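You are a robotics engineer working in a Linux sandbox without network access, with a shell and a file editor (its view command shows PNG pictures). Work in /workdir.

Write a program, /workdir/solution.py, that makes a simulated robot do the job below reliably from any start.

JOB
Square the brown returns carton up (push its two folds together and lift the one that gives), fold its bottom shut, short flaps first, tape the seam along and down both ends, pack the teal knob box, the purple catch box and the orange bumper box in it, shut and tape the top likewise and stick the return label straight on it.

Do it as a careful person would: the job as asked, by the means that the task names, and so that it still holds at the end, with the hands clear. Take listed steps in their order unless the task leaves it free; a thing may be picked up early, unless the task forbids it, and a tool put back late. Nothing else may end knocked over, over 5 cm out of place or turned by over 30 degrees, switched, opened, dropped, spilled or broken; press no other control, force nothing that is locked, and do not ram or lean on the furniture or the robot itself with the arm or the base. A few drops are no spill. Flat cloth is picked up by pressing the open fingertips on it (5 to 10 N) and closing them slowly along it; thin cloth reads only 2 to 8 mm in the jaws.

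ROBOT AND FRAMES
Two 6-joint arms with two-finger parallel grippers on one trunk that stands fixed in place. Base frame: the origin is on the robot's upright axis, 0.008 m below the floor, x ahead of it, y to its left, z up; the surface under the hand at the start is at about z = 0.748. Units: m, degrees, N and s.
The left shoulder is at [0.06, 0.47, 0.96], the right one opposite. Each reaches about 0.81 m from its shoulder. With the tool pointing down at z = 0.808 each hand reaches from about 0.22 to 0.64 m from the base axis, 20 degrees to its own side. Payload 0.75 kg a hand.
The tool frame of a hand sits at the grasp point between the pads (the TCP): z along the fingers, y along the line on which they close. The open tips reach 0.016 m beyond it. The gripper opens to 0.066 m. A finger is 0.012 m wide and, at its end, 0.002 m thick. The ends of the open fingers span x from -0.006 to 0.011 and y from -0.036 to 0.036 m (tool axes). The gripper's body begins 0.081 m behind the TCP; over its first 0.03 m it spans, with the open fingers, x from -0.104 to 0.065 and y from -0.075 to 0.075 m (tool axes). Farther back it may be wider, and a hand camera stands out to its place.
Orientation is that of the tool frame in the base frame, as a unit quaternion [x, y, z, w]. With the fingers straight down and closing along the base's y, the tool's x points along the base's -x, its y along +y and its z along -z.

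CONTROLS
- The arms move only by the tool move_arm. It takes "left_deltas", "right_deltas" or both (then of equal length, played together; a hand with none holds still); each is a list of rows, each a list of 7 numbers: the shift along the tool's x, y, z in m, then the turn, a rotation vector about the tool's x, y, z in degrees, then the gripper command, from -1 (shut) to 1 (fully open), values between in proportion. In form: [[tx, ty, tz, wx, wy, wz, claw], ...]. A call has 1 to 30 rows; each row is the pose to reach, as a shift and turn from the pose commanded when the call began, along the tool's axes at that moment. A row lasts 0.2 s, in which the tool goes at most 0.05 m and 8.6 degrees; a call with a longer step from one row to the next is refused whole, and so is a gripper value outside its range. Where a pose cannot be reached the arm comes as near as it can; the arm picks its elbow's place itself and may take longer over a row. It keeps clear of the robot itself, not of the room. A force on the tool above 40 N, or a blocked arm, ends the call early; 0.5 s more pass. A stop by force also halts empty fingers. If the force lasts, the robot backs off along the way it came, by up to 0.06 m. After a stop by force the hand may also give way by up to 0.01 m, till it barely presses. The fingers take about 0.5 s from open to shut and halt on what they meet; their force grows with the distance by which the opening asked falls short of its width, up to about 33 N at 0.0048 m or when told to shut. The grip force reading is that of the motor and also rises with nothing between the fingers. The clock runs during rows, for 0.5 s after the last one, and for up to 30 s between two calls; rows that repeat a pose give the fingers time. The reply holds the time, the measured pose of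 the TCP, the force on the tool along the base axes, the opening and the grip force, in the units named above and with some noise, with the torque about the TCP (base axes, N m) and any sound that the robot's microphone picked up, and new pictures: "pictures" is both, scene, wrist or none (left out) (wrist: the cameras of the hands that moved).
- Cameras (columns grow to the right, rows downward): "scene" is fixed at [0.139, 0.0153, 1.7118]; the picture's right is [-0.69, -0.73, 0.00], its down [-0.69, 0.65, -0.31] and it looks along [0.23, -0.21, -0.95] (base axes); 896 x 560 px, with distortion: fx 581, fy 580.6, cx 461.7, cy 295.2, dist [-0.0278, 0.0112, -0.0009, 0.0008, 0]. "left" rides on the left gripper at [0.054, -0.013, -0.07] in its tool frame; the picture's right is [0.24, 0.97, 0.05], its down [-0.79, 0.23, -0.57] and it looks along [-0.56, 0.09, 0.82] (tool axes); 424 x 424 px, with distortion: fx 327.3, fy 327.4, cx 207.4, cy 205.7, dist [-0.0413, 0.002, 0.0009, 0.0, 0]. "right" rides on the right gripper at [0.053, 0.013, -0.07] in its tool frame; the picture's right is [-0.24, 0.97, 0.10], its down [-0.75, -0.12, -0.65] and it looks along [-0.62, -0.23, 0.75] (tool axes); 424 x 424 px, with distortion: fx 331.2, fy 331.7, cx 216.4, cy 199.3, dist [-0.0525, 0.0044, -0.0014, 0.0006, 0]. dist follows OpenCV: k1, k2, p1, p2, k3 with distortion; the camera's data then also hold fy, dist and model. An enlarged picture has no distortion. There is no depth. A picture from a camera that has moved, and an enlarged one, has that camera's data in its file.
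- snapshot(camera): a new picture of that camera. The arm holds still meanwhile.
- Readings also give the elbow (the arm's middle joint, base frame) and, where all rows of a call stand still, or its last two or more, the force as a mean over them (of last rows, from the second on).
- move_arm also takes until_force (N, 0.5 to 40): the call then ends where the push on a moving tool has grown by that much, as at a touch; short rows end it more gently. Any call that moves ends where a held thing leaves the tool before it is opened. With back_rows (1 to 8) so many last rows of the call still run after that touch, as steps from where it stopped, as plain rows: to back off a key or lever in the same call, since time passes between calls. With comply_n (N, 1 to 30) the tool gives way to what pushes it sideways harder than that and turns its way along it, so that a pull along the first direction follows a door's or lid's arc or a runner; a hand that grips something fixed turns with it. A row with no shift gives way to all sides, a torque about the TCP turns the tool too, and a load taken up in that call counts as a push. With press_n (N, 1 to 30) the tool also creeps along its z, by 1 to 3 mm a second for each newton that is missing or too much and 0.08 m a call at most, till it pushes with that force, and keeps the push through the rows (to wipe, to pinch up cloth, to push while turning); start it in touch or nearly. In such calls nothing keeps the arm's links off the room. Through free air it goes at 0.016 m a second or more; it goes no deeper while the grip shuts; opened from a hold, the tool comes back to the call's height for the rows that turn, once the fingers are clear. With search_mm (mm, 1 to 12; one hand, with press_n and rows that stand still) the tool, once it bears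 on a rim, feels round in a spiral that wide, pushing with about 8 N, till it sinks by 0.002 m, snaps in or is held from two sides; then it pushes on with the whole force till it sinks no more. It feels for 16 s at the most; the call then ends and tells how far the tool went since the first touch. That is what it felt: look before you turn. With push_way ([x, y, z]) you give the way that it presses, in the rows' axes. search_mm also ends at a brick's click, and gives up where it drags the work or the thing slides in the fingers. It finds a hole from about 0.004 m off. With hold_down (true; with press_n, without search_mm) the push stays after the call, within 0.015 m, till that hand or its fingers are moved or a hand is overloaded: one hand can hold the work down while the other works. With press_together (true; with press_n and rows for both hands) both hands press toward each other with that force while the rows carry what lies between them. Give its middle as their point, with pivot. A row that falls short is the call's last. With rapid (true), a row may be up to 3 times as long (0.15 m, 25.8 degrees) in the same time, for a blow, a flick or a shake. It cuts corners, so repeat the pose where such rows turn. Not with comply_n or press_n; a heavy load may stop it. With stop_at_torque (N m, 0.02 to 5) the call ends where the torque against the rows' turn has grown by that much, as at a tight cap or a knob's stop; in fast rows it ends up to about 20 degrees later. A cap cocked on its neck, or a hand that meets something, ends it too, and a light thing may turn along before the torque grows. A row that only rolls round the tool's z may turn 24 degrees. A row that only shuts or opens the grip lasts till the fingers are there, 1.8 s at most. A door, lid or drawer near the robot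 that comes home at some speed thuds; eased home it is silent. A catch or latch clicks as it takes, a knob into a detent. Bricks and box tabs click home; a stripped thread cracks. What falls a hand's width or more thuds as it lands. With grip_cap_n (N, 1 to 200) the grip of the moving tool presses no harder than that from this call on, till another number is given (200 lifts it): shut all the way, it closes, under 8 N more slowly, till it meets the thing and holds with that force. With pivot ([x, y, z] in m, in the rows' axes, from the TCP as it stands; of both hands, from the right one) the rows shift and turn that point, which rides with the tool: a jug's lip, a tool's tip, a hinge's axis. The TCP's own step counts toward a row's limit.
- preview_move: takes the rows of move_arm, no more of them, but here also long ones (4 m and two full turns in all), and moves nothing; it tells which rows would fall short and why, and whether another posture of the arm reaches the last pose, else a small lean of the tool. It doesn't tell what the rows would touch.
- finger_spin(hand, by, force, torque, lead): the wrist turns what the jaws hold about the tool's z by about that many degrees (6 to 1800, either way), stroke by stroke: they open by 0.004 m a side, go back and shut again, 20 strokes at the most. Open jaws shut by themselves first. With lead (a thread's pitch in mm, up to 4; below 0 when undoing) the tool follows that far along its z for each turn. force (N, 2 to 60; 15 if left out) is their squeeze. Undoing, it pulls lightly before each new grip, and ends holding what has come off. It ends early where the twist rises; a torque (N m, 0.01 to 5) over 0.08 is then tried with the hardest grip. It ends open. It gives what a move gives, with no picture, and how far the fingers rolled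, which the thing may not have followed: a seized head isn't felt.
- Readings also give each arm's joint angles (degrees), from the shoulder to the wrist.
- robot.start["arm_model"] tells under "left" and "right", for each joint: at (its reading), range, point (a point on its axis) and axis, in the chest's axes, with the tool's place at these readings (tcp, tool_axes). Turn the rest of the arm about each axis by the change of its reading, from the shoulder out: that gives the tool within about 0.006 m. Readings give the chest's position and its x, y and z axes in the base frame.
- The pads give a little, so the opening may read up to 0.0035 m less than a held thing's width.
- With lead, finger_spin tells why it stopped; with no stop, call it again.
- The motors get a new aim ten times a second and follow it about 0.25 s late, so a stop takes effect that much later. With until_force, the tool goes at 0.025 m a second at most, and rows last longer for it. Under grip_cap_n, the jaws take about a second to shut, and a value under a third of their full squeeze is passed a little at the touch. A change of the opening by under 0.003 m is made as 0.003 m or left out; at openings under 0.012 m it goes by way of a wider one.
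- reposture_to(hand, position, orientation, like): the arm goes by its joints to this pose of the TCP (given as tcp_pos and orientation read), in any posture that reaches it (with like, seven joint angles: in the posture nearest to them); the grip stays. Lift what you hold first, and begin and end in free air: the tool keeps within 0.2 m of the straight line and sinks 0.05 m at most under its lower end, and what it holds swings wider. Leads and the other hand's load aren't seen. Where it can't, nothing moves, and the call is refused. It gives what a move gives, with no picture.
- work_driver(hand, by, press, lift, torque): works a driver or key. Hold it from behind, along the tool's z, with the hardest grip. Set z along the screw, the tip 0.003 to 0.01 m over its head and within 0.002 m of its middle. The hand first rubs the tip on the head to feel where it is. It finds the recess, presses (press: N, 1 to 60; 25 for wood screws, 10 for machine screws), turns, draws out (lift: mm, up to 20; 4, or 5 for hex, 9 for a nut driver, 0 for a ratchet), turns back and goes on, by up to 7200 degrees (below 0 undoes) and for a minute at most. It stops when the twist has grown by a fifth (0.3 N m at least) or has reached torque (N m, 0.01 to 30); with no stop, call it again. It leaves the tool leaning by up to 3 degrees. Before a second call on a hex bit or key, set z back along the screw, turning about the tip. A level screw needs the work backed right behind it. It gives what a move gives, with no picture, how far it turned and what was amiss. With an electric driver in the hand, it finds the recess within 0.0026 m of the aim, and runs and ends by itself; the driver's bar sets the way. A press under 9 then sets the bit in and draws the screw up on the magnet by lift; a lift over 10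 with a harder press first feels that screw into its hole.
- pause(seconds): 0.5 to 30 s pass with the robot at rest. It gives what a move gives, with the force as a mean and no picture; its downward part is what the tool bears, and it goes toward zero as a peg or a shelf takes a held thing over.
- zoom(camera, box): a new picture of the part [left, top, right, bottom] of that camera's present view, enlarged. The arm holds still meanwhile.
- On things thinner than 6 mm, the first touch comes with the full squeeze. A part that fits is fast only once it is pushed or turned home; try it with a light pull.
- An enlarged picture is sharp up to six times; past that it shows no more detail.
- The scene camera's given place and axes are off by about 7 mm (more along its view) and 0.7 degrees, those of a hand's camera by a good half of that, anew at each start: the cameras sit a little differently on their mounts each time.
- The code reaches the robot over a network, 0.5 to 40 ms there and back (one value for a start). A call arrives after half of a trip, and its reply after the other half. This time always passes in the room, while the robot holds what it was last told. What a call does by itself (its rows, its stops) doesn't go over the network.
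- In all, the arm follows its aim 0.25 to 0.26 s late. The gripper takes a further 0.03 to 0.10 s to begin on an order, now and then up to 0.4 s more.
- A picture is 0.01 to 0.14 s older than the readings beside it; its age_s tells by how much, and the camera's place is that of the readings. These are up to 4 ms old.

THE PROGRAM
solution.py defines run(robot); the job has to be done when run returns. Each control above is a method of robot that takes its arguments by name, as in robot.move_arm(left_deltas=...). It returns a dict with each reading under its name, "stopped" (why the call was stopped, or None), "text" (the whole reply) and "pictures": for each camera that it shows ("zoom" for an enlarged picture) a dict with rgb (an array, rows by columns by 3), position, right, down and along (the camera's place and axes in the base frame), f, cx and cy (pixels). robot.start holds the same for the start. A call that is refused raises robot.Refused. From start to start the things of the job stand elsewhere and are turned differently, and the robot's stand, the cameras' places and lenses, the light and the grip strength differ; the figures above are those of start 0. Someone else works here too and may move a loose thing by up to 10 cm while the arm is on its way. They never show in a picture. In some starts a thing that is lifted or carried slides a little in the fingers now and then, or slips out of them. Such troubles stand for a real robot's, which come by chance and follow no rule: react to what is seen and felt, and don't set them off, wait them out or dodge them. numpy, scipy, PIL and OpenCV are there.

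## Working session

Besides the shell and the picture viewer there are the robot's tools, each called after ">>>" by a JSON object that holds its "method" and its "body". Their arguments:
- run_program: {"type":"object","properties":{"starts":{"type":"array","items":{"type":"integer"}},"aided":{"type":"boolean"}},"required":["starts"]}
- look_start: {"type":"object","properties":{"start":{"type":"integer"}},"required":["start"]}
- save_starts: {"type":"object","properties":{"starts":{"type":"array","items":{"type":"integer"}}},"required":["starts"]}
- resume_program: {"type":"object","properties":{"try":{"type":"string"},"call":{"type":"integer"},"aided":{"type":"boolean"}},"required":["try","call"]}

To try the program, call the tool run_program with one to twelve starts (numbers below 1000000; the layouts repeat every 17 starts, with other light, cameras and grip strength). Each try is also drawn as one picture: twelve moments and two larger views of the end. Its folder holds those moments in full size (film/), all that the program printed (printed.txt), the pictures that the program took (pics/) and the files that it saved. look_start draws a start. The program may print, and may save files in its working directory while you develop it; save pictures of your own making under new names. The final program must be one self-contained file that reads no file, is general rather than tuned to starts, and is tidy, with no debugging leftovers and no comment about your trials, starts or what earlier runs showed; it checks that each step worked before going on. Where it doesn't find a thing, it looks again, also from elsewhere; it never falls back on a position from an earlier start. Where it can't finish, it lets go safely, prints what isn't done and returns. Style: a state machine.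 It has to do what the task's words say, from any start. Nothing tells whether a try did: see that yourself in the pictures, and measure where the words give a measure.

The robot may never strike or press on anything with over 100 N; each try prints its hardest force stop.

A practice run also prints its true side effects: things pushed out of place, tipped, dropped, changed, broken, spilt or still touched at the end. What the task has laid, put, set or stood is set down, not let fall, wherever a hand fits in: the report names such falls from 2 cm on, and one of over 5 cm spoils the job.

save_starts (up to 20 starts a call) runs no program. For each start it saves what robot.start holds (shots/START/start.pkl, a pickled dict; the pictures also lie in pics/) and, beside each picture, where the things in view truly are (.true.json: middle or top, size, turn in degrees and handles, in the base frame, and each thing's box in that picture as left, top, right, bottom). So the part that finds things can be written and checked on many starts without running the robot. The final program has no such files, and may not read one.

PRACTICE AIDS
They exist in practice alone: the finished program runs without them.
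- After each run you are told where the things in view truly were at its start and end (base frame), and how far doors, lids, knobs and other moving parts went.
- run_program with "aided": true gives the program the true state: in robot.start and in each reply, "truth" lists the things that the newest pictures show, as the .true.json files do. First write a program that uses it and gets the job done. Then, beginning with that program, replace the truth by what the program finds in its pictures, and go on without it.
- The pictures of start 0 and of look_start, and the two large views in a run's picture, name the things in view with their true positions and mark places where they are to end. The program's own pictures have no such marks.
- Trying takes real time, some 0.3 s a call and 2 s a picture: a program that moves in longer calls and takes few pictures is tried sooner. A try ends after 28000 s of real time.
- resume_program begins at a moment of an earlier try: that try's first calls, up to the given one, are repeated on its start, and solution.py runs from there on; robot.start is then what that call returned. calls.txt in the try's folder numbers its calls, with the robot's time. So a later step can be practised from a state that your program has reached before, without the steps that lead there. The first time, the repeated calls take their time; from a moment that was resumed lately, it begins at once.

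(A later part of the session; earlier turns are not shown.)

```bash
cd /workdir && cat src/p9_tape.py
```

```text
# ---------------------------------------------------------------- taping

GUN_WEIGHT = 4.4
GUN_GRIP = vec(-0.044, -0.017, -0.014)  # where the fingertips take the handle
GUN_HANG = GUN_GRIP - (0.003, 0, 0)  # where they hold it once it hangs
GUN_CREEP = 0.007  # how far it has slid on in them by the time it is laid down
GUN_BALLS = np.array([(x, -0.017, 0, 0.02) for x in (-0.135, -0.1, -0.065, -0.03)]
                     + [(*(GUN_ROLL + 0.028 * heading(way)), 0.032) for way in range(0, 360, 72)]
                     + [(0.11, -0.033, 0, 0.022)] + [(*(GUN_ROLLER + z * Z), 0.015) for z in (-0.016, 0.016)])
WALL = END_FACE + ROLLER_RADIUS
TAPE_DOWN = 0.053
TWIST_SAG = 9  # how much farther a level gun's roller sinks than its twist prises the jaws
HANDIEST_SPOT = vec(0.345, -0.165, -33)  # x, y and yaw of the carton that suit both arms' reach best

# Lifted by its handle, the gun swings in the fingers until the handle meets the hand's camera.
GUN_IN_HAND = aim(0, 51).T
HELD_GUN = Cargo(GUN, 2 * GUN_HANDLE.half[1], GUN_WEIGHT, np.c_[(GUN_BALLS[:, :3] - GUN_HANG) @ GUN_IN_HAND.T, GUN_BALLS[:, 3]],
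                 -GUN_IN_HAND @ GUN_HANG, GUN_IN_HAND @ (GUN_ROLLER - GUN_HANG), GUN_IN_HAND[:, 2])

# A stroke of the roller has stations (along, up, lean) on the way in, on the carton and on the
# way out, the force with which it bears (along, up), the rips that are heard if the tape takes
# and the spots (along, up) where the tape is then seen. On an end wall the roller bears hard
# enough once the gun twists in the jaws and prises them so far apart.
Stroke = namedtuple("Stroke", "way_in run way_out force rips spots prise", defaults=[0])
UP_FAR_END = Stroke([(WALL + 0.035, -0.03, 0), (WALL + 0.02, -TAPE_DOWN, 0)],
                    [(WALL - 0.01, -TAPE_DOWN, 0), (WALL - 0.01, -0.007, 2)], [(WALL, 0, 3), (WALL, 0.032, 6)],
                    (-6, 0), 2, [(END_FACE + 0.001, up) for up in (-0.015, -0.035)], 0.0016)
FAR_SEAM = Stroke([(0.097, 0.032, 8)], [(0.097, ROLLER_RADIUS, 8), (0.025, ROLLER_RADIUS, 8)], [(0.025, 0.03, 8)],
                  (0, -9), 2, [(along, 0.004) for along in (0.1, 0.08, 0.06, 0.04, 0.02)])
NEAR_SEAM = Stroke([(0.025, 0.03, 40)], [(0.03, ROLLER_RADIUS, 40), (-0.108, ROLLER_RADIUS, 52)], [(-0.112, 0.026, 56)],
                   (0, -10.5), 5, [(-along, 0.004) for along in (0, 0.02, 0.04, 0.06, 0.08, 0.1)])
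DOWN_NEAR_END = Stroke([(-WALL - 0.02, 0.022, 56), (-WALL - 0.02, -0.013, 57)],
                       [(0.002 - WALL, -0.013, 58), (0.002 - WALL, -TAPE_DOWN - 0.005, 58)],
                       [(-WALL - 0.025, -TAPE_DOWN + 0.005, 55), (-WALL - 0.025, 0.02, 48), (-WALL, 0.06, 35)],
                       (3, 0), 2, [(-END_FACE - 0.001, up) for up in (-0.015, -0.035)], 0.001)
FIRST_HALF, SECOND_HALF = [UP_FAR_END, FAR_SEAM], [NEAR_SEAM, DOWN_NEAR_END]
STROKES = FIRST_HALF + SECOND_HALF


def roller_at(carton, along, up, lean, roller):
    """The hand's waypoint with the roller, given in its axes, at a place on the carton and the gun leaning back."""
    nose = sin(lean) * carton.along - cos(lean) * Z
    axes = np.column_stack([nose, np.cross(nose, carton.across), -carton.across]) @ GUN_IN_HAND.T
    return Waypoint(carton.top(along, 0, up) - axes @ roller, axes, SHUT, bend=1 if lean < 25 else -1)


def roller_path(carton, strokes, roller=HELD_GUN.nose):
    return [roller_at(carton, *station, roller) for stroke in strokes for station in stroke.way_in + stroke.run + stroke.way_out]


def sight_gun(bench):
    """Notes from the latest views how far the gun has swung in the fingers."""
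    mover = bench.mover
    place, axes = mover.true_pose(RIGHT)

    def pose(params):
        gun_axes = axes @ GUN_IN_HAND @ to_matrix(np.r_[0, params[1:]])
        return place - gun_axes @ (GUN_HANG + params[0] * Z), gun_axes

    mover.arms[RIGHT].cargo = HELD_GUN._replace(balls=NO_BALLS)
    fitter = Fitter(lambda params: assemble([GUN_SHAPE], *pose(params)), list(map(bench.eyes.correct, bench.views)), bench.others())
    swung, = fitter.search([vec(0, swing, 0) for swing in range(-10, 11)], blur=0.002)
    fit = fitter.refine(swung, vec(0.003, 2, 1))
    origin, gun_axes = pose(fit * (fitter.support(fit) > 0.25))
    aside = ((origin + gun_axes @ GUN_ROLLER - place) @ axes - HELD_GUN.nose) @ HELD_GUN.upside
    LOG("gun", fit, fitter.support(fit), aside)
    mover.arms[RIGHT].cargo = HELD_GUN._replace(nose=HELD_GUN.nose + aside * HELD_GUN.upside,
                                                width=min(mover.opening(RIGHT), HELD_GUN.width))


def flap_holds(carton):
    """Ways for the open left fingertips to come down on both long flaps and press them shut."""
    for along, pitch in itertools.product((-0.04, -0.055, -0.07), (45, 40, 35)):
        yield [Waypoint(carton.top(along, 0, up), aim(carton.yaw - 12, pitch), claw, -press * Z) for up, claw, press in
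               ((0.1, OPEN, 0), (0.045, OPEN, 0), (0.025, 0.6, 5), (0.004, 0.5, 13))]


def side_holds(carton):
    """Ways for the back of a left finger to press on the carton's top edge; its tip would pierce the board."""
    for swing, pitch in itertools.product((52, 47, 42), (19, 22)):
        down = Waypoint(carton.top(-0.02, 0.052, 0.005), aim(carton.yaw - swing, pitch, -90), SHUT, -11 * Z - carton.along)
        yield [moved(down, 0.06 * Z + 0.02 * carton.across), moved(down, 0.01 * Z), down]


def best_left_hold(mover, carton, ways):
    return easiest(ways(carton), lambda path: mover.ease(LEFT, path, (FLAT, CARTON)))


def work_ease(mover, carton):
    """Rates a place for the standing carton by how easily the hands fold and tape it there."""
    arm = mover.arms[RIGHT]
    cargo, arm.cargo = arm.cargo, EMPTY
    eases = [best_left_hold(mover, carton, ways)[1] for ways in (flap_holds, side_holds)]
    eases += [best_fold(mover, carton, side)[1] for side in (FAR_END, LEFT_SIDE)]
    arm.cargo = HELD_GUN
    eases += [mover.ease(RIGHT, roller_path(carton, half), (CARTON, GUN, *BOXES)) for half in (FIRST_HALF, SECOND_HALF)]
    arm.cargo = cargo
    return min(eases)


def work_spot(bench, posture):
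    """The standing carton at a place where the hands can fold and tape it."""
    return nearest_stand(bench, HANDIEST_SPOT, posture, lambda place: [bearing(RIGHT, place) - 80],
                         lambda carton: [carton.footprint(HAND_ROOM)], functools.partial(work_ease, bench.mover))


def gun_path(mover, params):
    """From above the gun's handle down to the grip on it."""
    origin, axes = pose_of(params)
    grips = [Waypoint(origin + axes @ GUN_GRIP + GUN_HALF_THICKNESS * Z, aim(params[2] + twist, pitch), 0.5)
             for twist in (0, 6, -6) for pitch in (55, 62, 70, 78)]
    return easiest(([moved(grip, 0.1 * Z), moved(grip, 0.04 * Z), grip] for grip in grips),
                   lambda path: mover.ease(RIGHT, path, (GUN, TABLE, CARTON)))[0]


def grip_gun(bench):
    mover = bench.mover
    mover.go(0.07, 2, **bench.approach(GUN, lambda: {RIGHT: gun_path(mover, bench.things[GUN].params)}))
    mover.grip(RIGHT, SHUT, 4, grip_cap_n=200)


def lay_gun(bench, params):
    mover = bench.mover
    mover.arms[RIGHT].cargo = EMPTY
    path = gun_path(mover, slid(params, -GUN_CREEP * heading(params[2])))
    mover.arms[RIGHT].cargo = HELD_GUN
    lowering = [moved(path[-1], up * Z)._replace(claw=SHUT) for up in (0.06, 0.01, 0)]
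    mover.travel(right=lowering)
    mover.go(0.07, 2, right=lowering)
    mover.arms[RIGHT].cargo, bench.things[GUN].params = EMPTY, params
    bench.note(GUN)
    mover.grip(RIGHT, path[-1].claw)
    mover.go(right=path[::-1])


def roll(bench, stroke):
    """Feels for the carton with the roller and runs it through a stroke; returns how often the tape was heard coming off."""
    mover, carton, gun = bench.mover, bench.things[CARTON], bench.mover.arms[RIGHT].cargo
    force = stroke.force[0] * carton.along + stroke.force[1] * Z
    way_in, run, way_out = ([roller_at(carton, *station, gun.nose) for station in part] for part in stroke[:3])
    mover.sounds.clear()
    mover.go(0.06, right=way_in)
    off = -mover.error(RIGHT) * Z * bool(stroke.prise)
    mover.go(0.06, 0, right=[moved(run[0], off)])
    for _ in range(8):
        mover.go(0.04, right=[moved(run[0], off)._replace(force=force)])
        error, prised = mover.error(RIGHT), mover.opening(RIGHT) - gun.width
        _, aside, above = (error + off) @ carton.axes
        if stroke.prise:
            above -= TWIST_SAG * prised * sin(stroke.run[0][2])
            miss = 5 * (stroke.prise - prised) * unit(force) - 0.7 * above * Z
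        else:
            miss = (error[2] + 0.003) * Z
        LOG("  bear", vec(aside, above, prised * 10))
        require(abs(above) < 0.021, "the roller has missed its place on the carton")
        miss -= 0.6 * aside * carton.across
        off += miss
        if np.linalg.norm(miss) < 0.003 or off @ unit(force) > 0.027:
            break
    TRACE(mover, bench, True, carton.top())
    mover.go(0.015, right=[moved(waypoint, off)._replace(force=force) for waypoint in run])
    TRACE(mover, bench, True, carton.top())
    mover.check_hold(RIGHT)
    mover.go(0.06, 0, right=way_out)
    return mover.sounds.count("rip")


def tape_seam(bench, strokes, heard):
    """Makes the strokes while the left hand holds the carton.

    Each is struck off their list, and added to `heard` if the tape was heard to take.
    """
    mover = bench.mover
    mover.travel(right=roller_path(bench.things[CARTON], strokes[:1]))
    ways = flap_holds if strokes[0] in FIRST_HALF else side_holds
    hold = bench.approach(CARTON, lambda: {LEFT: best_left_hold(mover, bench.things[CARTON], ways)[0]})[LEFT]
    sight_gun(bench)
    mover.go(0.05, 2, left=hold)
    require(mover.error(LEFT)[2] < 0.008, "the long flaps do not go down")
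    bench.rivals = [bench.things[CARTON]]
    bench.note(CARTON, bench.things[CARTON].with_flaps(LONG_FLAPS, 90))
    bench.glance(CARTON, [LEFT])
    for stroke in strokes.copy():
        if stroke is NEAR_SEAM and ways is flap_holds:
            lifted, hold = moved(hold[-1], 0.04 * Z), best_left_hold(mover, bench.things[CARTON], side_holds)[0]
            mover.go(0.08, left=[lifted, *hold])
            mover.change_wrist(RIGHT, roller_path(bench.things[CARTON], SECOND_HALF, mover.arms[RIGHT].cargo.nose))
        rips = roll(bench, stroke)
        LOG("rips", rips)
        if rips < stroke.rips:
            mover.go(0.06, 0, right=roller_path(bench.things[CARTON], [stroke])[:1])
            bench.glance(CARTON, [LEFT])
            rips += roll(bench, stroke)
            LOG("rips", rips)
        carton = bench.things[CARTON]
        if stroke is FAR_SEAM and not carton.taped:
            require(rips >= stroke.rips, "the tape has not taken")
            bench.note(CARTON, Carton(carton.posture, carton.params, taped=True))
        heard += [strokes.pop(0)] * (rips >= stroke.rips)
    mover.go(0.08, left=hold[::-1])
    bench.rivals = []




def looks_bare(carton, views, along, up):
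    """Whether all views of a spot on the seam's line show it in the colour that the board has to its sides."""
    spot = carton.top(along, 0, up)
    points = spot + np.multiply.outer([(-0.013, -0.006, 0.006, 0.013), (-0.055, -0.043, 0.043, 0.055)], carton.across)
    contrasts = []
    for view in views:
        seen = view.sees(points)
        if seen.any(1).all() and unit(view.place - spot) @ (Z if up > 0 else np.sign(along) * carton.along) > 0.3:
            tone = np.log(sample(view.rgb, view.project(points)) + 10.0)
            tape, board = (np.median(tints[shown]) for tints, shown in zip(tone[..., 0] - tone[..., 2], seen))
            contrasts.append(abs(tape - board))
    SPOT(round(max(contrasts, default=-1), 2))
    return max(contrasts, default=1) < 0.22


def missing_strokes(bench, heard):
    """Looks at the seam and at both ends; returns the strokes from the first to the last that has left no tape.

    Glare can hide tape, so a stroke that has twice been heard to take counts as done.
    """
    views = []
    for aside in (0, -20, 20):
        carton = bench.things[CARTON]
        for hand, end, swing in ((RIGHT, 1, -55), (LEFT, -1, 15)):
            bench.watch(carton.top(end * END_FACE), [hand], swing + aside, end * carton.along)
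        carton = bench.look(CARTON)
        views += bench.views
        bare = [index for index, stroke in enumerate(STROKES) for spot in stroke.spots
                if heard.count(stroke) < 2 and looks_bare(carton, views, *spot)]
        LOG("bare", bare, SPOT())
        if not bare:
            return []
    return STROKES[bare[0]:bare[-1] + 1]
```

```bash
cd /workdir && cat src/p9c_job.py src/q_run.py
```

```text
# ---------------------------------------------------------------- the job

MOST_SETBACKS = 4  # in one state before the job is given up
MOST_VISITS = 25  # to one state for one task
MOST_MOVES = 7  # of the carton for one task
SQUARING, BOTTOM, TURNING, TOP = "squaring up", "taping the bottom shut", "turning over", "taping the top shut"


class State(enum.Enum):
    SURVEY = enum.auto()
    MAKE_ROOM = enum.auto()
    OPEN_UP = enum.auto()
    SQUARE = enum.auto()
    SET_IN_PLACE = enum.auto()
    FOLD_SHORT = enum.auto()
    CREASE_SHORT = enum.auto()
    FOLD_LONG = enum.auto()
    TAKE_GUN = enum.auto()
    TAPE = enum.auto()
    RETURN_GUN = enum.auto()
    CHECK_TAPE = enum.auto()
    TURN_OVER = enum.auto()
    PACK = enum.auto()
    TAKE_LABEL = enum.auto()
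    STICK_LABEL = enum.auto()
    RUB_LABEL = enum.auto()
    RECOVER = enum.auto()
    WITHDRAW = enum.auto()
    DONE = enum.auto()


class Job:
    """The state machine. Each state has a method of its name that returns the next state.

    A state that finds that its step has not worked raises Setback; it is then begun anew by way of RECOVER.
    """

    def __init__(self, robot):
        self.mover = Mover(robot)
        self.bench = Bench(self.mover)
        self.to_do = [SQUARING, BOTTOM, TURNING, *BOXES, TOP, LABEL]
        self.flaps, self.strokes = SHORT_FLAPS + LONG_FLAPS, STROKES.copy()  # still to be folded and taped on this side
        self.heard = []  # the strokes on this side in which the tape was heard to take
        self.spot = None  # where the carton is to stand for the next task
        self.gun_home = self.gun_left_at = None
        self.interrupted = State.SURVEY
        self.visits, self.setbacks, self.moves = Counter(), Counter(), Counter()

    @property
    def carton(self):
        return self.bench.things[CARTON]

    @property
    def step(self):
        return self.interrupted, len(self.to_do)

    def in_place(self):
        """Whether the carton stands where the next task can be done."""
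        if self.carton.posture != self.spot.posture:
            return False
        return alike(self.carton.params, self.spot.params, 0.8) or self.to_do[0] != TURNING and min(
            standing_ease(self.bench, self.carton), work_ease(self.mover, self.carton)) > 0.35

    def next_work(self):
        """The state that goes on with the carton once it stands in place."""
        if self.to_do[0] not in (BOTTOM, TOP):
            return State.TURN_OVER if self.to_do[0] == TURNING else State.PACK
        if not self.flaps:
            return State.TAKE_GUN
        if self.flaps[0] in LONG_FLAPS:
            return State.FOLD_LONG
        return State.FOLD_SHORT if self.carton.flaps[self.flaps[0]] < HALF_FOLDED else State.CREASE_SHORT

    def holds(self, name):
        return any(arm.cargo.name == name for arm in self.mover.arms.values())

    def advance(self, state):
        """Carries out a state and returns the next one."""
        visit = state, len(self.to_do)
        self.visits[visit] += state not in (State.RECOVER, State.WITHDRAW)
        try:
            require(self.visits[visit] <= MOST_VISITS, "the work does not get on")
            return getattr(self, state.name.lower())()
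        except Exception as trouble:  # whatever it is, the hands are to let go safely
            return self.set_back(state, trouble)

    def set_back(self, state, trouble):
        """Counts a setback; after too many in one step, the job is wound up."""
        print(f"Setback in {state.name}: {trouble}")
        if state is not State.RECOVER:
            self.interrupted = state
        self.setbacks[self.step] += 1
        if self.setbacks[self.step] > MOST_SETBACKS:
            if self.interrupted is State.WITHDRAW:
                return State.DONE
            self.interrupted = State.WITHDRAW
        return State.RECOVER

    def survey(self):
        for hand in HANDS:
            self.mover.anchor(hand)
        self.bench.survey()
        self.gun_home = self.gun_left_at = self.bench.things[GUN].params
        LOG("edge", self.bench.edge)
        return State.MAKE_ROOM

    def make_room(self):
        bench = self.bench
        goal = place_to_open(bench)
        LOG("drag", (goal - bench.things[FLAT].params)[:2])
        clear_boxes(bench, opening_room(self.mover, goal))
        if np.linalg.norm(goal - bench.things[FLAT].params) > 0.01:
            drag_flat(bench, goal)
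        return State.OPEN_UP

    def open_up(self):
        pop_open(self.bench, (0, -0.0015, 0.001)[self.setbacks[self.step] % 3])
        return State.SQUARE

    def square(self):
        overfold(self.bench)
        require(abs(self.carton.corner - 90) < 10, "the carton is not square")
        self.to_do.remove(SQUARING)
        return State.SET_IN_PLACE

    def set_in_place(self):
        bench, carton, task = self.bench, self.carton, self.to_do[0]
        if self.spot is None:
            self.spot = turning_spot(bench, carton) if task == TURNING else work_spot(bench, BOTTOM_UP if task == BOTTOM else UPRIGHT)
        if self.in_place():
            return self.next_work()
        self.moves[task] += 1
        require(self.moves[task] <= MOST_MOVES, "the carton does not come to stand where it should")
        if task in (BOTTOM, TEAL) and min(carton.flaps[LONG_FLAPS]) < UNFOLDED:
            stand = next_stand(bench, self.spot)
            clear_boxes(bench, [stand.footprint(), self.spot.footprint(HAND_ROOM)])
            carry_by_flap(bench, stand)
        else:
            stand = self.spot
            clear_boxes(bench, sliding_room(carton, stand) + turning_room(stand) * (task == TURNING), [name for name in BOXES if name in self.to_do])
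            slide(bench, stand)
        return State.SET_IN_PLACE

    def fold_short(self):
        fold_flap(self.bench, self.flaps[0])
        return State.SET_IN_PLACE

    def crease_short(self):
        crease_flap(self.bench, self.flaps[0])
        self.flaps.pop(0)
        return State.SET_IN_PLACE

    def fold_long(self):
        fold_flap(self.bench, self.flaps[0])
        self.flaps.pop(0)
        return State.SET_IN_PLACE

    def take_gun(self):
        if not self.holds(GUN):
            grip_gun(self.bench)
            found = self.bench.things[GUN].params
            if self.gun_left_at is not None and not alike(found, self.gun_left_at):
                self.gun_home = found  # someone else has given it a new place
            self.gun_left_at = None
            self.bench.lift(RIGHT, HELD_GUN, 0.06)
        return State.TAPE if self.strokes else State.RETURN_GUN

    def tape(self):
        if not self.holds(GUN):
            return State.TAKE_GUN
        if self.in_place():
            tape_seam(self.bench, self.strokes, self.heard)
        return State.RETURN_GUN

    def return_gun(self):
        if self.holds(GUN):
            lay_gun(self.bench, self.gun_home)
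        found = self.bench.look(GUN, [RIGHT]).params
        if not alike(found, self.gun_home, 1.8):
            return State.TAKE_GUN
        self.gun_left_at = found
        return State.CHECK_TAPE

    def check_tape(self):
        if self.strokes:
            return State.SET_IN_PLACE
        self.strokes = missing_strokes(self.bench, self.heard)
        require(not self.strokes, "some tape is missing")
        self.flaps, self.strokes, self.heard, self.spot = SHORT_FLAPS + LONG_FLAPS, STROKES.copy(), [], None
        return State.SET_IN_PLACE if self.to_do.pop(0) == BOTTOM else State.TAKE_LABEL

    def turn_over(self):
        if self.in_place():
            clear_boxes(self.bench, turning_room(self.carton))
            turn_over(self.bench)
        if self.carton.posture == UPRIGHT:
            self.to_do.remove(TURNING)
            self.spot = None
        return State.SET_IN_PLACE

    def pack(self):
        pack_box(self.bench, self.bench.things[self.to_do[0]])
        self.to_do.pop(0)
        return State.PACK if self.to_do[0] in BOXES else State.FOLD_SHORT

    def take_label(self):
        take_label(self.bench)
        return State.STICK_LABEL

    def stick_label(self):
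        if not self.holds(LABEL):
            return State.TAKE_LABEL
        stick_label(self.bench)
        return State.RUB_LABEL

    def rub_label(self):
        if abs(rub_label(self.bench)) < 5:
            self.to_do.remove(LABEL)
        return State.WITHDRAW

    def recover(self):
        self.bench.free_hands()
        for hand, arm in self.mover.arms.items():
            if arm.cargo.name in BOXES:
                put_box_back(self.bench, hand)
        if self.interrupted is not State.WITHDRAW:
            self.bench.find_carton()
        if self.interrupted in (State.OPEN_UP, State.SQUARE):
            return State.OPEN_UP if CARTON in self.bench.things else State.MAKE_ROOM
        if self.interrupted in (State.FOLD_SHORT, State.CREASE_SHORT, State.FOLD_LONG, State.PACK):
            return State.SET_IN_PLACE
        return self.interrupted

    def withdraw(self):
        if self.holds(GUN):
            lay_gun(self.bench, self.gun_home)
        for hand, arm in self.mover.arms.items():
            if arm.cargo is not EMPTY:
                self.mover.let_down([hand])
                self.bench.free_hands()
        self.bench.park()
        return State.DONE


def run(robot):
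    job, state = Job(robot), State.SURVEY
    while state is not State.DONE:
        state = job.advance(state)
    if job.to_do:
        print("Not done:", ", ".join(job.to_do))
```

```bash
cd /workdir && cat src/p6_bench.py
```

```text
# ---------------------------------------------------------------- the opened carton

CARTON, TABLE = "carton", "table"
LYING, BOTTOM_UP, UPRIGHT = 90, 0, 180  # its postures, by its roll about its length
FAR_END, LEFT_SIDE, NEAR_END, RIGHT_SIDE = SIDES = range(4)  # a quarter turn apart
SHORT_FLAPS, LONG_FLAPS = [FAR_END, NEAR_END], [RIGHT_SIDE, LEFT_SIDE]
END_FACE = HALF_LENGTH + BOARD
TAPE_HALF = vec(END_FACE, 0.024, 0.0003)


class Carton:
    """The opened carton: x, y, yaw, table height, corner angle and its four upper flaps' angles.

    While it lies on a long wall, x and y are those of that wall's middle.
    """

    def __init__(self, posture, params, taped=False):
        self.posture, self.params, self.taped = posture, params, taped
        self.yaw, self.corner, self.flaps = params[2], params[4], params[5:]
        self.along, self.across = heading(self.yaw), heading(self.yaw + 90)
        self.centre, self.axes = pose_of(params)
        if posture == LYING:
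            self.axes = self.axes @ turn(0, 90)
            self.centre += BOARD * Z + HALF_WIDTH * self.axes @ heading(self.corner)
        else:
            self.centre += (HALF_HEIGHT + BOARD / 2 + FLAP * (posture == BOTTOM_UP)) * Z

    def with_params(self, params):
        return Carton(self.posture, params, self.taped)

    def with_flaps(self, sides, angle):
        return self.with_params(np.r_[self.params[:5], np.where(np.isin(SIDES, sides), angle, self.flaps)])

    def part_way(self, other, share):
        """The carton as it is, on a share of the way to another's place."""
        return self.with_params(np.r_[(self.params + share * (other.params - self.params))[:3], self.params[3:]])

    def toward(self, other, share, height):
        """The centre, at a height, and the yaw on a share of the way to another's place."""
        x, y, yaw = self.part_way(other, share).params[:3]
        return vec(x, y, height), yaw

    def top(self, along=0.0, across=0.0, up=0.0):
        """A point, from the middle of the upper face as it is when shut."""
        return self.centre + self.axes @ vec(along, across, up + HALF_HEIGHT + BOARD / 2)

    def footprint(self, spare=0.02):
        """The space that it takes up when standing, with some to spare."""
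        return Slab(self.centre, self.axes, vec(END_FACE + spare, HALF_WIDTH + spare, 0.2))

    def hinge(self, side):
        """The middle of an upper flap's crease, and axes whose x points out of the carton."""
        if side in LONG_FLAPS:
            middle, axes, height = HALF_WIDTH * heading(self.corner + 90 * side - 90), turn(2, 90 * side), HALF_HEIGHT
        else:
            middle, axes = HALF_LENGTH * heading(90 * side), turn(2, self.corner + 90 * side - 90)
            height = HALF_HEIGHT - BOARD
        return self.centre + self.axes @ (middle + axes @ vec(BOARD / 2, 0, height)), self.axes @ axes

    def outline(self):
        parts = [sheet_outline(Slab(self.top(up=0.002), self.axes, TAPE_HALF), (9, 2))] * self.taped
        for side in SIDES:
            hinge, axes = self.hinge(side)
            short = side in SHORT_FLAPS
            length, height, count = (HALF_WIDTH, HALF_HEIGHT - BOARD, 9) if short else (HALF_LENGTH, HALF_HEIGHT, 11)
            flap, bent = vec(BOARD / 2, length - BOARD * short, FLAP / 2), axes @ turn(1, -self.flaps[side])
            wall = Slab(hinge - height * axes[:, 2], axes, vec(BOARD / 2, length, height))
            parts += [slab_outline(wall, (0, count * (self.posture == UPRIGHT), 6)),
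                      slab_outline(Slab(hinge + FLAP / 2 * bent[:, 2], bent, flap), (0, count, 7))]
            if self.posture != UPRIGHT:
                parts.append(slab_outline(Slab(hinge - (2 * height + FLAP / 2) * axes[:, 2], axes, flap), (0, count, 4)))
        return assemble(parts)

    @property
    def slabs(self):
        return self.outline.slabs

    @property
    def looseness(self):
        """What a mishap may have changed in its shape."""
        if self.taped:
            return {}
        return {"corners": range(15, 125, 5)} if self.posture == LYING else {"flaps": np.flatnonzero(self.flaps < FOLDED)}

    def sighted(self, views, others, flaps=(), corners=()):
        """The carton as the views show it, and how well they do (0: not at all).

        The flaps named may be at any angle, and its corner angle any of those given.
        """
        fitter = Fitter(lambda params: self.with_params(params).outline, views, others)
        leeway = vec(0.01, 0.01, 4, 0, 3, *[3 * (self.posture != LYING and not self.taped)] * 4)

        def swept(params, index, values):
            return fitter.search([np.r_[params[:index], value, params[index + 1:]] for value in values], blur=0.002)[0]

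        def settled(params):
            for side in flaps:
                params = swept(params, 5 + side, range(-12, 115, 3))
            return fitter.refine(params, leeway)

        starts = [np.r_[self.params[:4], corner, self.flaps] for corner in corners or [self.corner]]
        fit = settled(fitter.locate(starts, leeway, 0.024, (-3, 0, 3)) if corners else fitter.refine(self.params, leeway))
        for radius, turns, step in ((0.01, (-3, 0, 3), 0.003), (0.03, (-8, -4, 0, 4, 8), 0.005), (0.14, range(-36, 37, 4), 0.008)):
            squared = [np.r_[fit[:4], 90, fit[5:]]] * bool(abs(fit[4] - 90) > 5)
            other = fitter.locate([fit, *squared], leeway, radius, turns, step, 2)
            if fitter.support(other) > fitter.support(fit) + 0.025:
                fit = settled(other)
        LOG("carton", fit, fitter.support(fit))
        return self.with_params(fit), fitter.support(fit) * (fitter.support(fit) > 0.18)


# ---------------------------------------------------------------- the bench

SURVEY_JOINTS = {
    LEFT: [(-60, 15, 107, 77, 42, 29), (-53, 12, 93, 13, 60, -63), (-40, 9, 110, -44, 31, -23),
           (-14, -10, 139, -84, 29, -105), (-31, 29, 60, -59, 60, -119), (-17, 28, 62, -53, 76, -13),
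           (-10, 2, 114, -37, 82, -2)],
    RIGHT: [(22, -23, 142, -52, 29, -72), (51, 25, 97, -82, 75, -54), (41, 18, 89, -9, 61, 67),
            (14, 14, 78, 45, 61, 120), (35, 24, 72, 16, 67, 33), (5, 20, 81, 59, 87, -2),
            (10, -30, 150, 78, 39, -5)]}


def block(low, high):
    return Slab((vec(*low) + high) / 2, np.eye(3), (vec(*high) - low) / 2)


def easiest(choices, *ratings):
    """The first choice that is easy by all ratings, else the one whose worst rating is best; with that rating."""
    best, best_ease = None, -np.inf
    for choice in choices:
        ease = np.inf
        for rate in ratings:
            if ease > best_ease:
                ease = min(ease, rate(choice))
        if ease > best_ease:
            best, best_ease = choice, ease
        if best_ease >= 0.6:
            break
    return best, best_ease


def alike(params, other, leeway=1):
    """Whether two places of a thing are much the same."""
    return np.linalg.norm((params - other)[:3] / (0.02, 0.02, 10)) < leeway


def bearing(hand, point):
    """The azimuth of a point from a hand's shoulder."""
    return azimuth_of(point - SHOULDER[hand])


class Bench:
    """What is known of the table and the things on it, and the looking that keeps it true."""

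    def __init__(self, mover):
        self.mover, self.eyes = mover, Eyes(mover)
        self.things = things_of_the_job()
        self.table = self.edge = self.own_area = None
        self.survey_views = []
        self.views = []  # of the latest look
        self.rivals = []  # how else the carton may have ended up, should the present step go wrong
        mover.obstacles["unknown"] = [block((0.1, -1, 0), (1.3, 1, 0.86)), block((0.6, -1, 0), (1.3, 1, 1))]

    def others(self, *names):
        return [slab for other in self.things if other not in names for slab in self.mover.obstacles.get(other, [])]

    def room(self, slabs, names):
        """The least gap between some slabs and the things named."""
        points = np.vstack([self.things[name].outline.points for name in names])
        return min(distance_to(slab, points).min() for slab in slabs)

    def box_ease(self, slabs):
        """Rates a space as easy if no box is in it, else as fairly so, since boxes can be moved."""
        return 0.61 - 0.08 * sum(self.room(slabs, [name]) < 0.002 for name in BOXES)

    def note(self, name, thing=None):
        """Records where a thing now is."""
        self.things[name] = thing or self.things[name]
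        self.mover.obstacles[name] = self.things[name].slabs
        if name == CARTON:
            self.mover.obstacles.pop(FLAT, None)

    def survey(self):
        """Looks at the table from all round, calibrates the arms and cameras and finds the things."""
        views = self.survey_views
        aside = 8 * sin(5 * len(views)) * vec(1, 0, 0, 0, 0, 1)
        for pair in zip(*SURVEY_JOINTS.values()):
            self.mover.travel(hold=2, **{h: [Waypoint(*forward(h, aside + q), OPEN)] for h, q in zip(HANDS, pair)})
            views += [self.eyes.wrist(hand) for hand in HANDS]
        self.park()
        views += [self.eyes.scene(vec(0.47, y, 0.75), 0.29) for y in (0.22, -0.1, -0.42)]
        self.table = table_height(self.eyes.calibrate(views))
        DUMP("survey", views)
        for name, thing in self.things.items():
            thing.params = None
            if not thing.find(views, self.table, self.others(name)):
                raise Setback(f"the {name} was not found")
            self.note(name)
        foot, facing = self.things[GUIDE].pose
        self.edge = min(table_edge(views, self.table, self.others(GUN)), foot[0] - 0.33,
                        *(self.things[name].outline.points[:, 0].min() for name in BOXES))
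        corners = np.vstack([thing.outline.points[:, :2] for thing in self.things.values()])
        self.own_area = cv2.convexHull(np.vstack([corners, corners * (0, 1) + (self.edge, 0)]).astype(np.float32))
        border = max(self.things[name].params[1] for name in BOXES) + 0.06
        self.mover.obstacles[TABLE] = [block((0.15, -1, 0), (1.3, 1, self.table))]
        self.mover.obstacles["unknown"] = [
            placed(Slab(LEAFLET.centre - 0.05 * LEAFLET.axes[:, 2], LEAFLET.axes, vec(0.15, 0.25, 0.05)), foot, facing),
            block((0.15, border, 0), (1.3, 1, self.table + 0.03)),
            block(self.things[LABEL].pose[0] + (-0.03, 0.08, 0), (1.3, 1, self.table + 0.08)),
            block(foot + (-0.05, 0.55, 0), (1.3, 1, self.table + 0.27)),
            block((foot[0] + 0.2, -1, 0), (1.3, 1, self.table + 0.3))]
        views.clear()

    def park(self, hands=HANDS):
        """Folds arms back to where they hide least of the table from the scene camera."""
        spots = level_grid((0.28, -0.6), (0.76, 0.36), 0.75, 0.05)
        goals = {}
        for hand in hands:
            arm = self.mover.arms[hand]
            choices = [vec(waist * MIRROR[hand][0], -35, 125, 0, 80, 0) for waist in range(0, -121, -20)]
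            q = min(choices, key=lambda q: behind_balls(self.eyes.overview.place, spots, *arm.balls(q)).sum())
            if rows_apart(q, arm.q) > 2:
                goals[hand] = [Waypoint(*forward(hand, q), arm.claw, bend=1)]
        self.mover.travel(**goals)

    def watch(self, target, hands=HANDS, aside=0, facing=Z):
        """Draws hands back to where their cameras show a place on a face and they hardly hide it."""
        around = target + level_grid((-0.12, -0.12), (0.13, 0.13), 0, 0.04)
        goals = {}
        for hand in hands:
            arm = self.mover.arms[hand]

            def cost(waypoint):
                slant = max(0.55 - unit(waypoint.place + waypoint.axes @ CAMERA_PLACE - target) @ facing, 0)
                q = inverse(hand, waypoint.place, waypoint.axes)
                hidden = behind_balls(self.eyes.overview.place, around, *arm.balls(q)).mean()
                return 2 * hidden + 3 * slant + abs((q - arm.q) / JOINT_STEP).max() / 60 - self.mover.ease(hand, [waypoint])

            choices = []
            for swing, pitch, distance in itertools.product((-35, -15, 5, 25), (36, 48, 60), (0.3, 0.4, 0.5)):
                azimuth = bearing(hand, target) - MIRROR[hand][0] * (swing + aside)
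                axes = aim(azimuth, pitch + 34)
                choices.append(Waypoint(target - distance * aim(azimuth, pitch)[:, 2] - axes @ CAMERA_PLACE, axes, OPEN))
            if self.mover.ease(hand, best := [min(choices, key=cost)]) > 0:
                goals[hand] = best
        self.mover.travel(hold=2, **goals)

    def middle(self, name):
        thing = self.things[name]
        return thing.top() if name == CARTON else np.mean([slab.centre for slab in thing.slabs], axis=0)

    def glance(self, name, hands, **loose):
        """Whether a thing is found in what the scene camera and some hands' cameras now show."""
        thing = self.things[name]
        views = [self.eyes.scene(self.middle(name), 0.3 if name in (FLAT, CARTON, GUN) else 0.2)]
        self.views = views = views + [self.eyes.wrist(hand) for hand in hands]
        DUMP(name.split()[0], views, thing=thing.params, posture=getattr(thing, "posture", None), taped=getattr(thing, "taped", None), others=self.others(name), loose=loose)
        if name == CARTON:
            thing, support = thing.sighted(views, self.others(name), **loose)
        else:
            support = thing.find(views, self.table, self.others(name))
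        if support:
            self.note(name, thing)
        return support > 0

    def look(self, name, hands=HANDS, step_back=False, **loose):
        """Sees where a thing now is; from other places too, where the present views fail or surprise."""
        known, expected = self.things[name], self.things[name].params
        for attempt in range(step_back, 4):
            if attempt > step_back:
                hands = self.mover.empty(HANDS)
            if attempt:
                self.watch(self.middle(name), hands, (0, 0, -20, 20)[attempt])
            if self.glance(name, hands, **loose) and (attempt or alike(self.things[name].params, expected)):
                return self.things[name]
            known.params = expected
            self.note(name, known)
        raise Setback(f"the {name} was not found")

    def approach(self, name, plan, watching=()):
        """Brings the hands to the start of a plan, made anew as long as the thing is seen to have moved.

        `plan` gives a list of waypoints for each hand; the last such plan is returned.
        A hand that has no part in it is parked, unless it is watching.
        """
        paths = plan()
        for _ in range(4):
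            self.park(self.mover.empty(set(HANDS) - {*paths, *watching}))
            self.mover.travel(hold=2, **paths)
            expected, last_paths = self.things[name].params, paths
            found = self.look(name, self.mover.empty([*paths, *watching])).params
            paths = plan()
            if all(self.mover.arms[hand].ready_for(path) for hand, path in paths.items()):
                return paths
            if alike(found, expected, 0.15):
                return last_paths
        raise Setback(f"the {name} does not stay in one place")

    def find_carton(self):
        """Looks which of its possible postures the carton has after a mishap."""
        guesses = [self.things[CARTON], *self.rivals] if CARTON in self.things else self.rivals
        if not guesses:
            return
        hands, middle = self.mover.empty(HANDS), guesses[-1].centre
        self.watch(middle, hands)
        views = [self.eyes.scene(middle, 0.35), *map(self.eyes.wrist, hands)]
        others = self.others(CARTON, FLAT)
        carton, support = max((guess.sighted(views, others, **guess.looseness) for guess in guesses), key=lambda fit: fit[1])
        flat = self.things[FLAT]
        if guesses[0].posture == LYING and not guesses[0].taped and flat.find(views, self.table, others) > support:
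            self.things.pop(CARTON, None)
            self.mover.obstacles.pop(CARTON, None)
            self.note(FLAT)
        else:
            require(support, "the carton was not found")
            self.note(CARTON, carton)
        self.rivals = []

    def lift(self, hand, cargo, height):
        """Makes sure that a hand has got hold of a thing, and lifts it."""
        self.mover.arms[hand].cargo = cargo
        self.mover.check_hold(hand)
        del self.mover.obstacles[cargo.name]
        start = self.mover.arms[hand].waypoint
        rises = ([moved(start, 0.015 * Z), moved(start, 0.035 * Z + by), moved(start, height * Z + by)]
                 for by in [NOUGHT] + [0.025 * heading(way) for way in range(0, 360, 45) if cargo.name in BOXES])
        self.mover.go(0.08, **{hand: easiest(rises, lambda path: self.mover.ease(hand, path[2:]))[0]})
        self.mover.check_hold(hand)

    def free_hands(self):
        """Sets the carton down, notes what has been dropped, and takes the hands up out of the work."""
        mover = self.mover
        carrying = [hand for hand in HANDS if mover.arms[hand].cargo.name == CARTON and mover.holding(hand)]
        if carrying:
            mover.let_down(carrying)
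        for hand, arm in mover.arms.items():
            mover.anchor(hand)
            name = arm.cargo.name
            if name and not mover.holding(hand):
                if name != CARTON:
                    place, axes = arm.pose
                    self.things[name].params = np.r_[(place + axes @ arm.cargo.centre)[:2], self.things[name].params[2:]]
                arm.cargo = EMPTY
                self.note(name)
            if arm.cargo is EMPTY:
                mover.shift(**{hand: 0.008 * Z})
                mover.grip(hand, OPEN if mover.opening(hand) > 0.001 else SHUT, grip_cap_n=200)
        for hand, arm in mover.arms.items():
            backs = [moved(arm.waypoint, 0.005 * Z - by * arm.pose[1][:, 2] * (arm.cargo is EMPTY)) for by in (0.05, 0.02)]
            rises = [[back, moved(back, up * Z)] for back in backs for up in (0.01, 0.03, 0.07, 0.12, 0.17)]
            if mover.clearance(hand, arm.q) < SAFE_GAP:
                mover.go(0.08, **{hand: easiest(rises, lambda path: mover.ease(hand, path[1:]))[0]})
```

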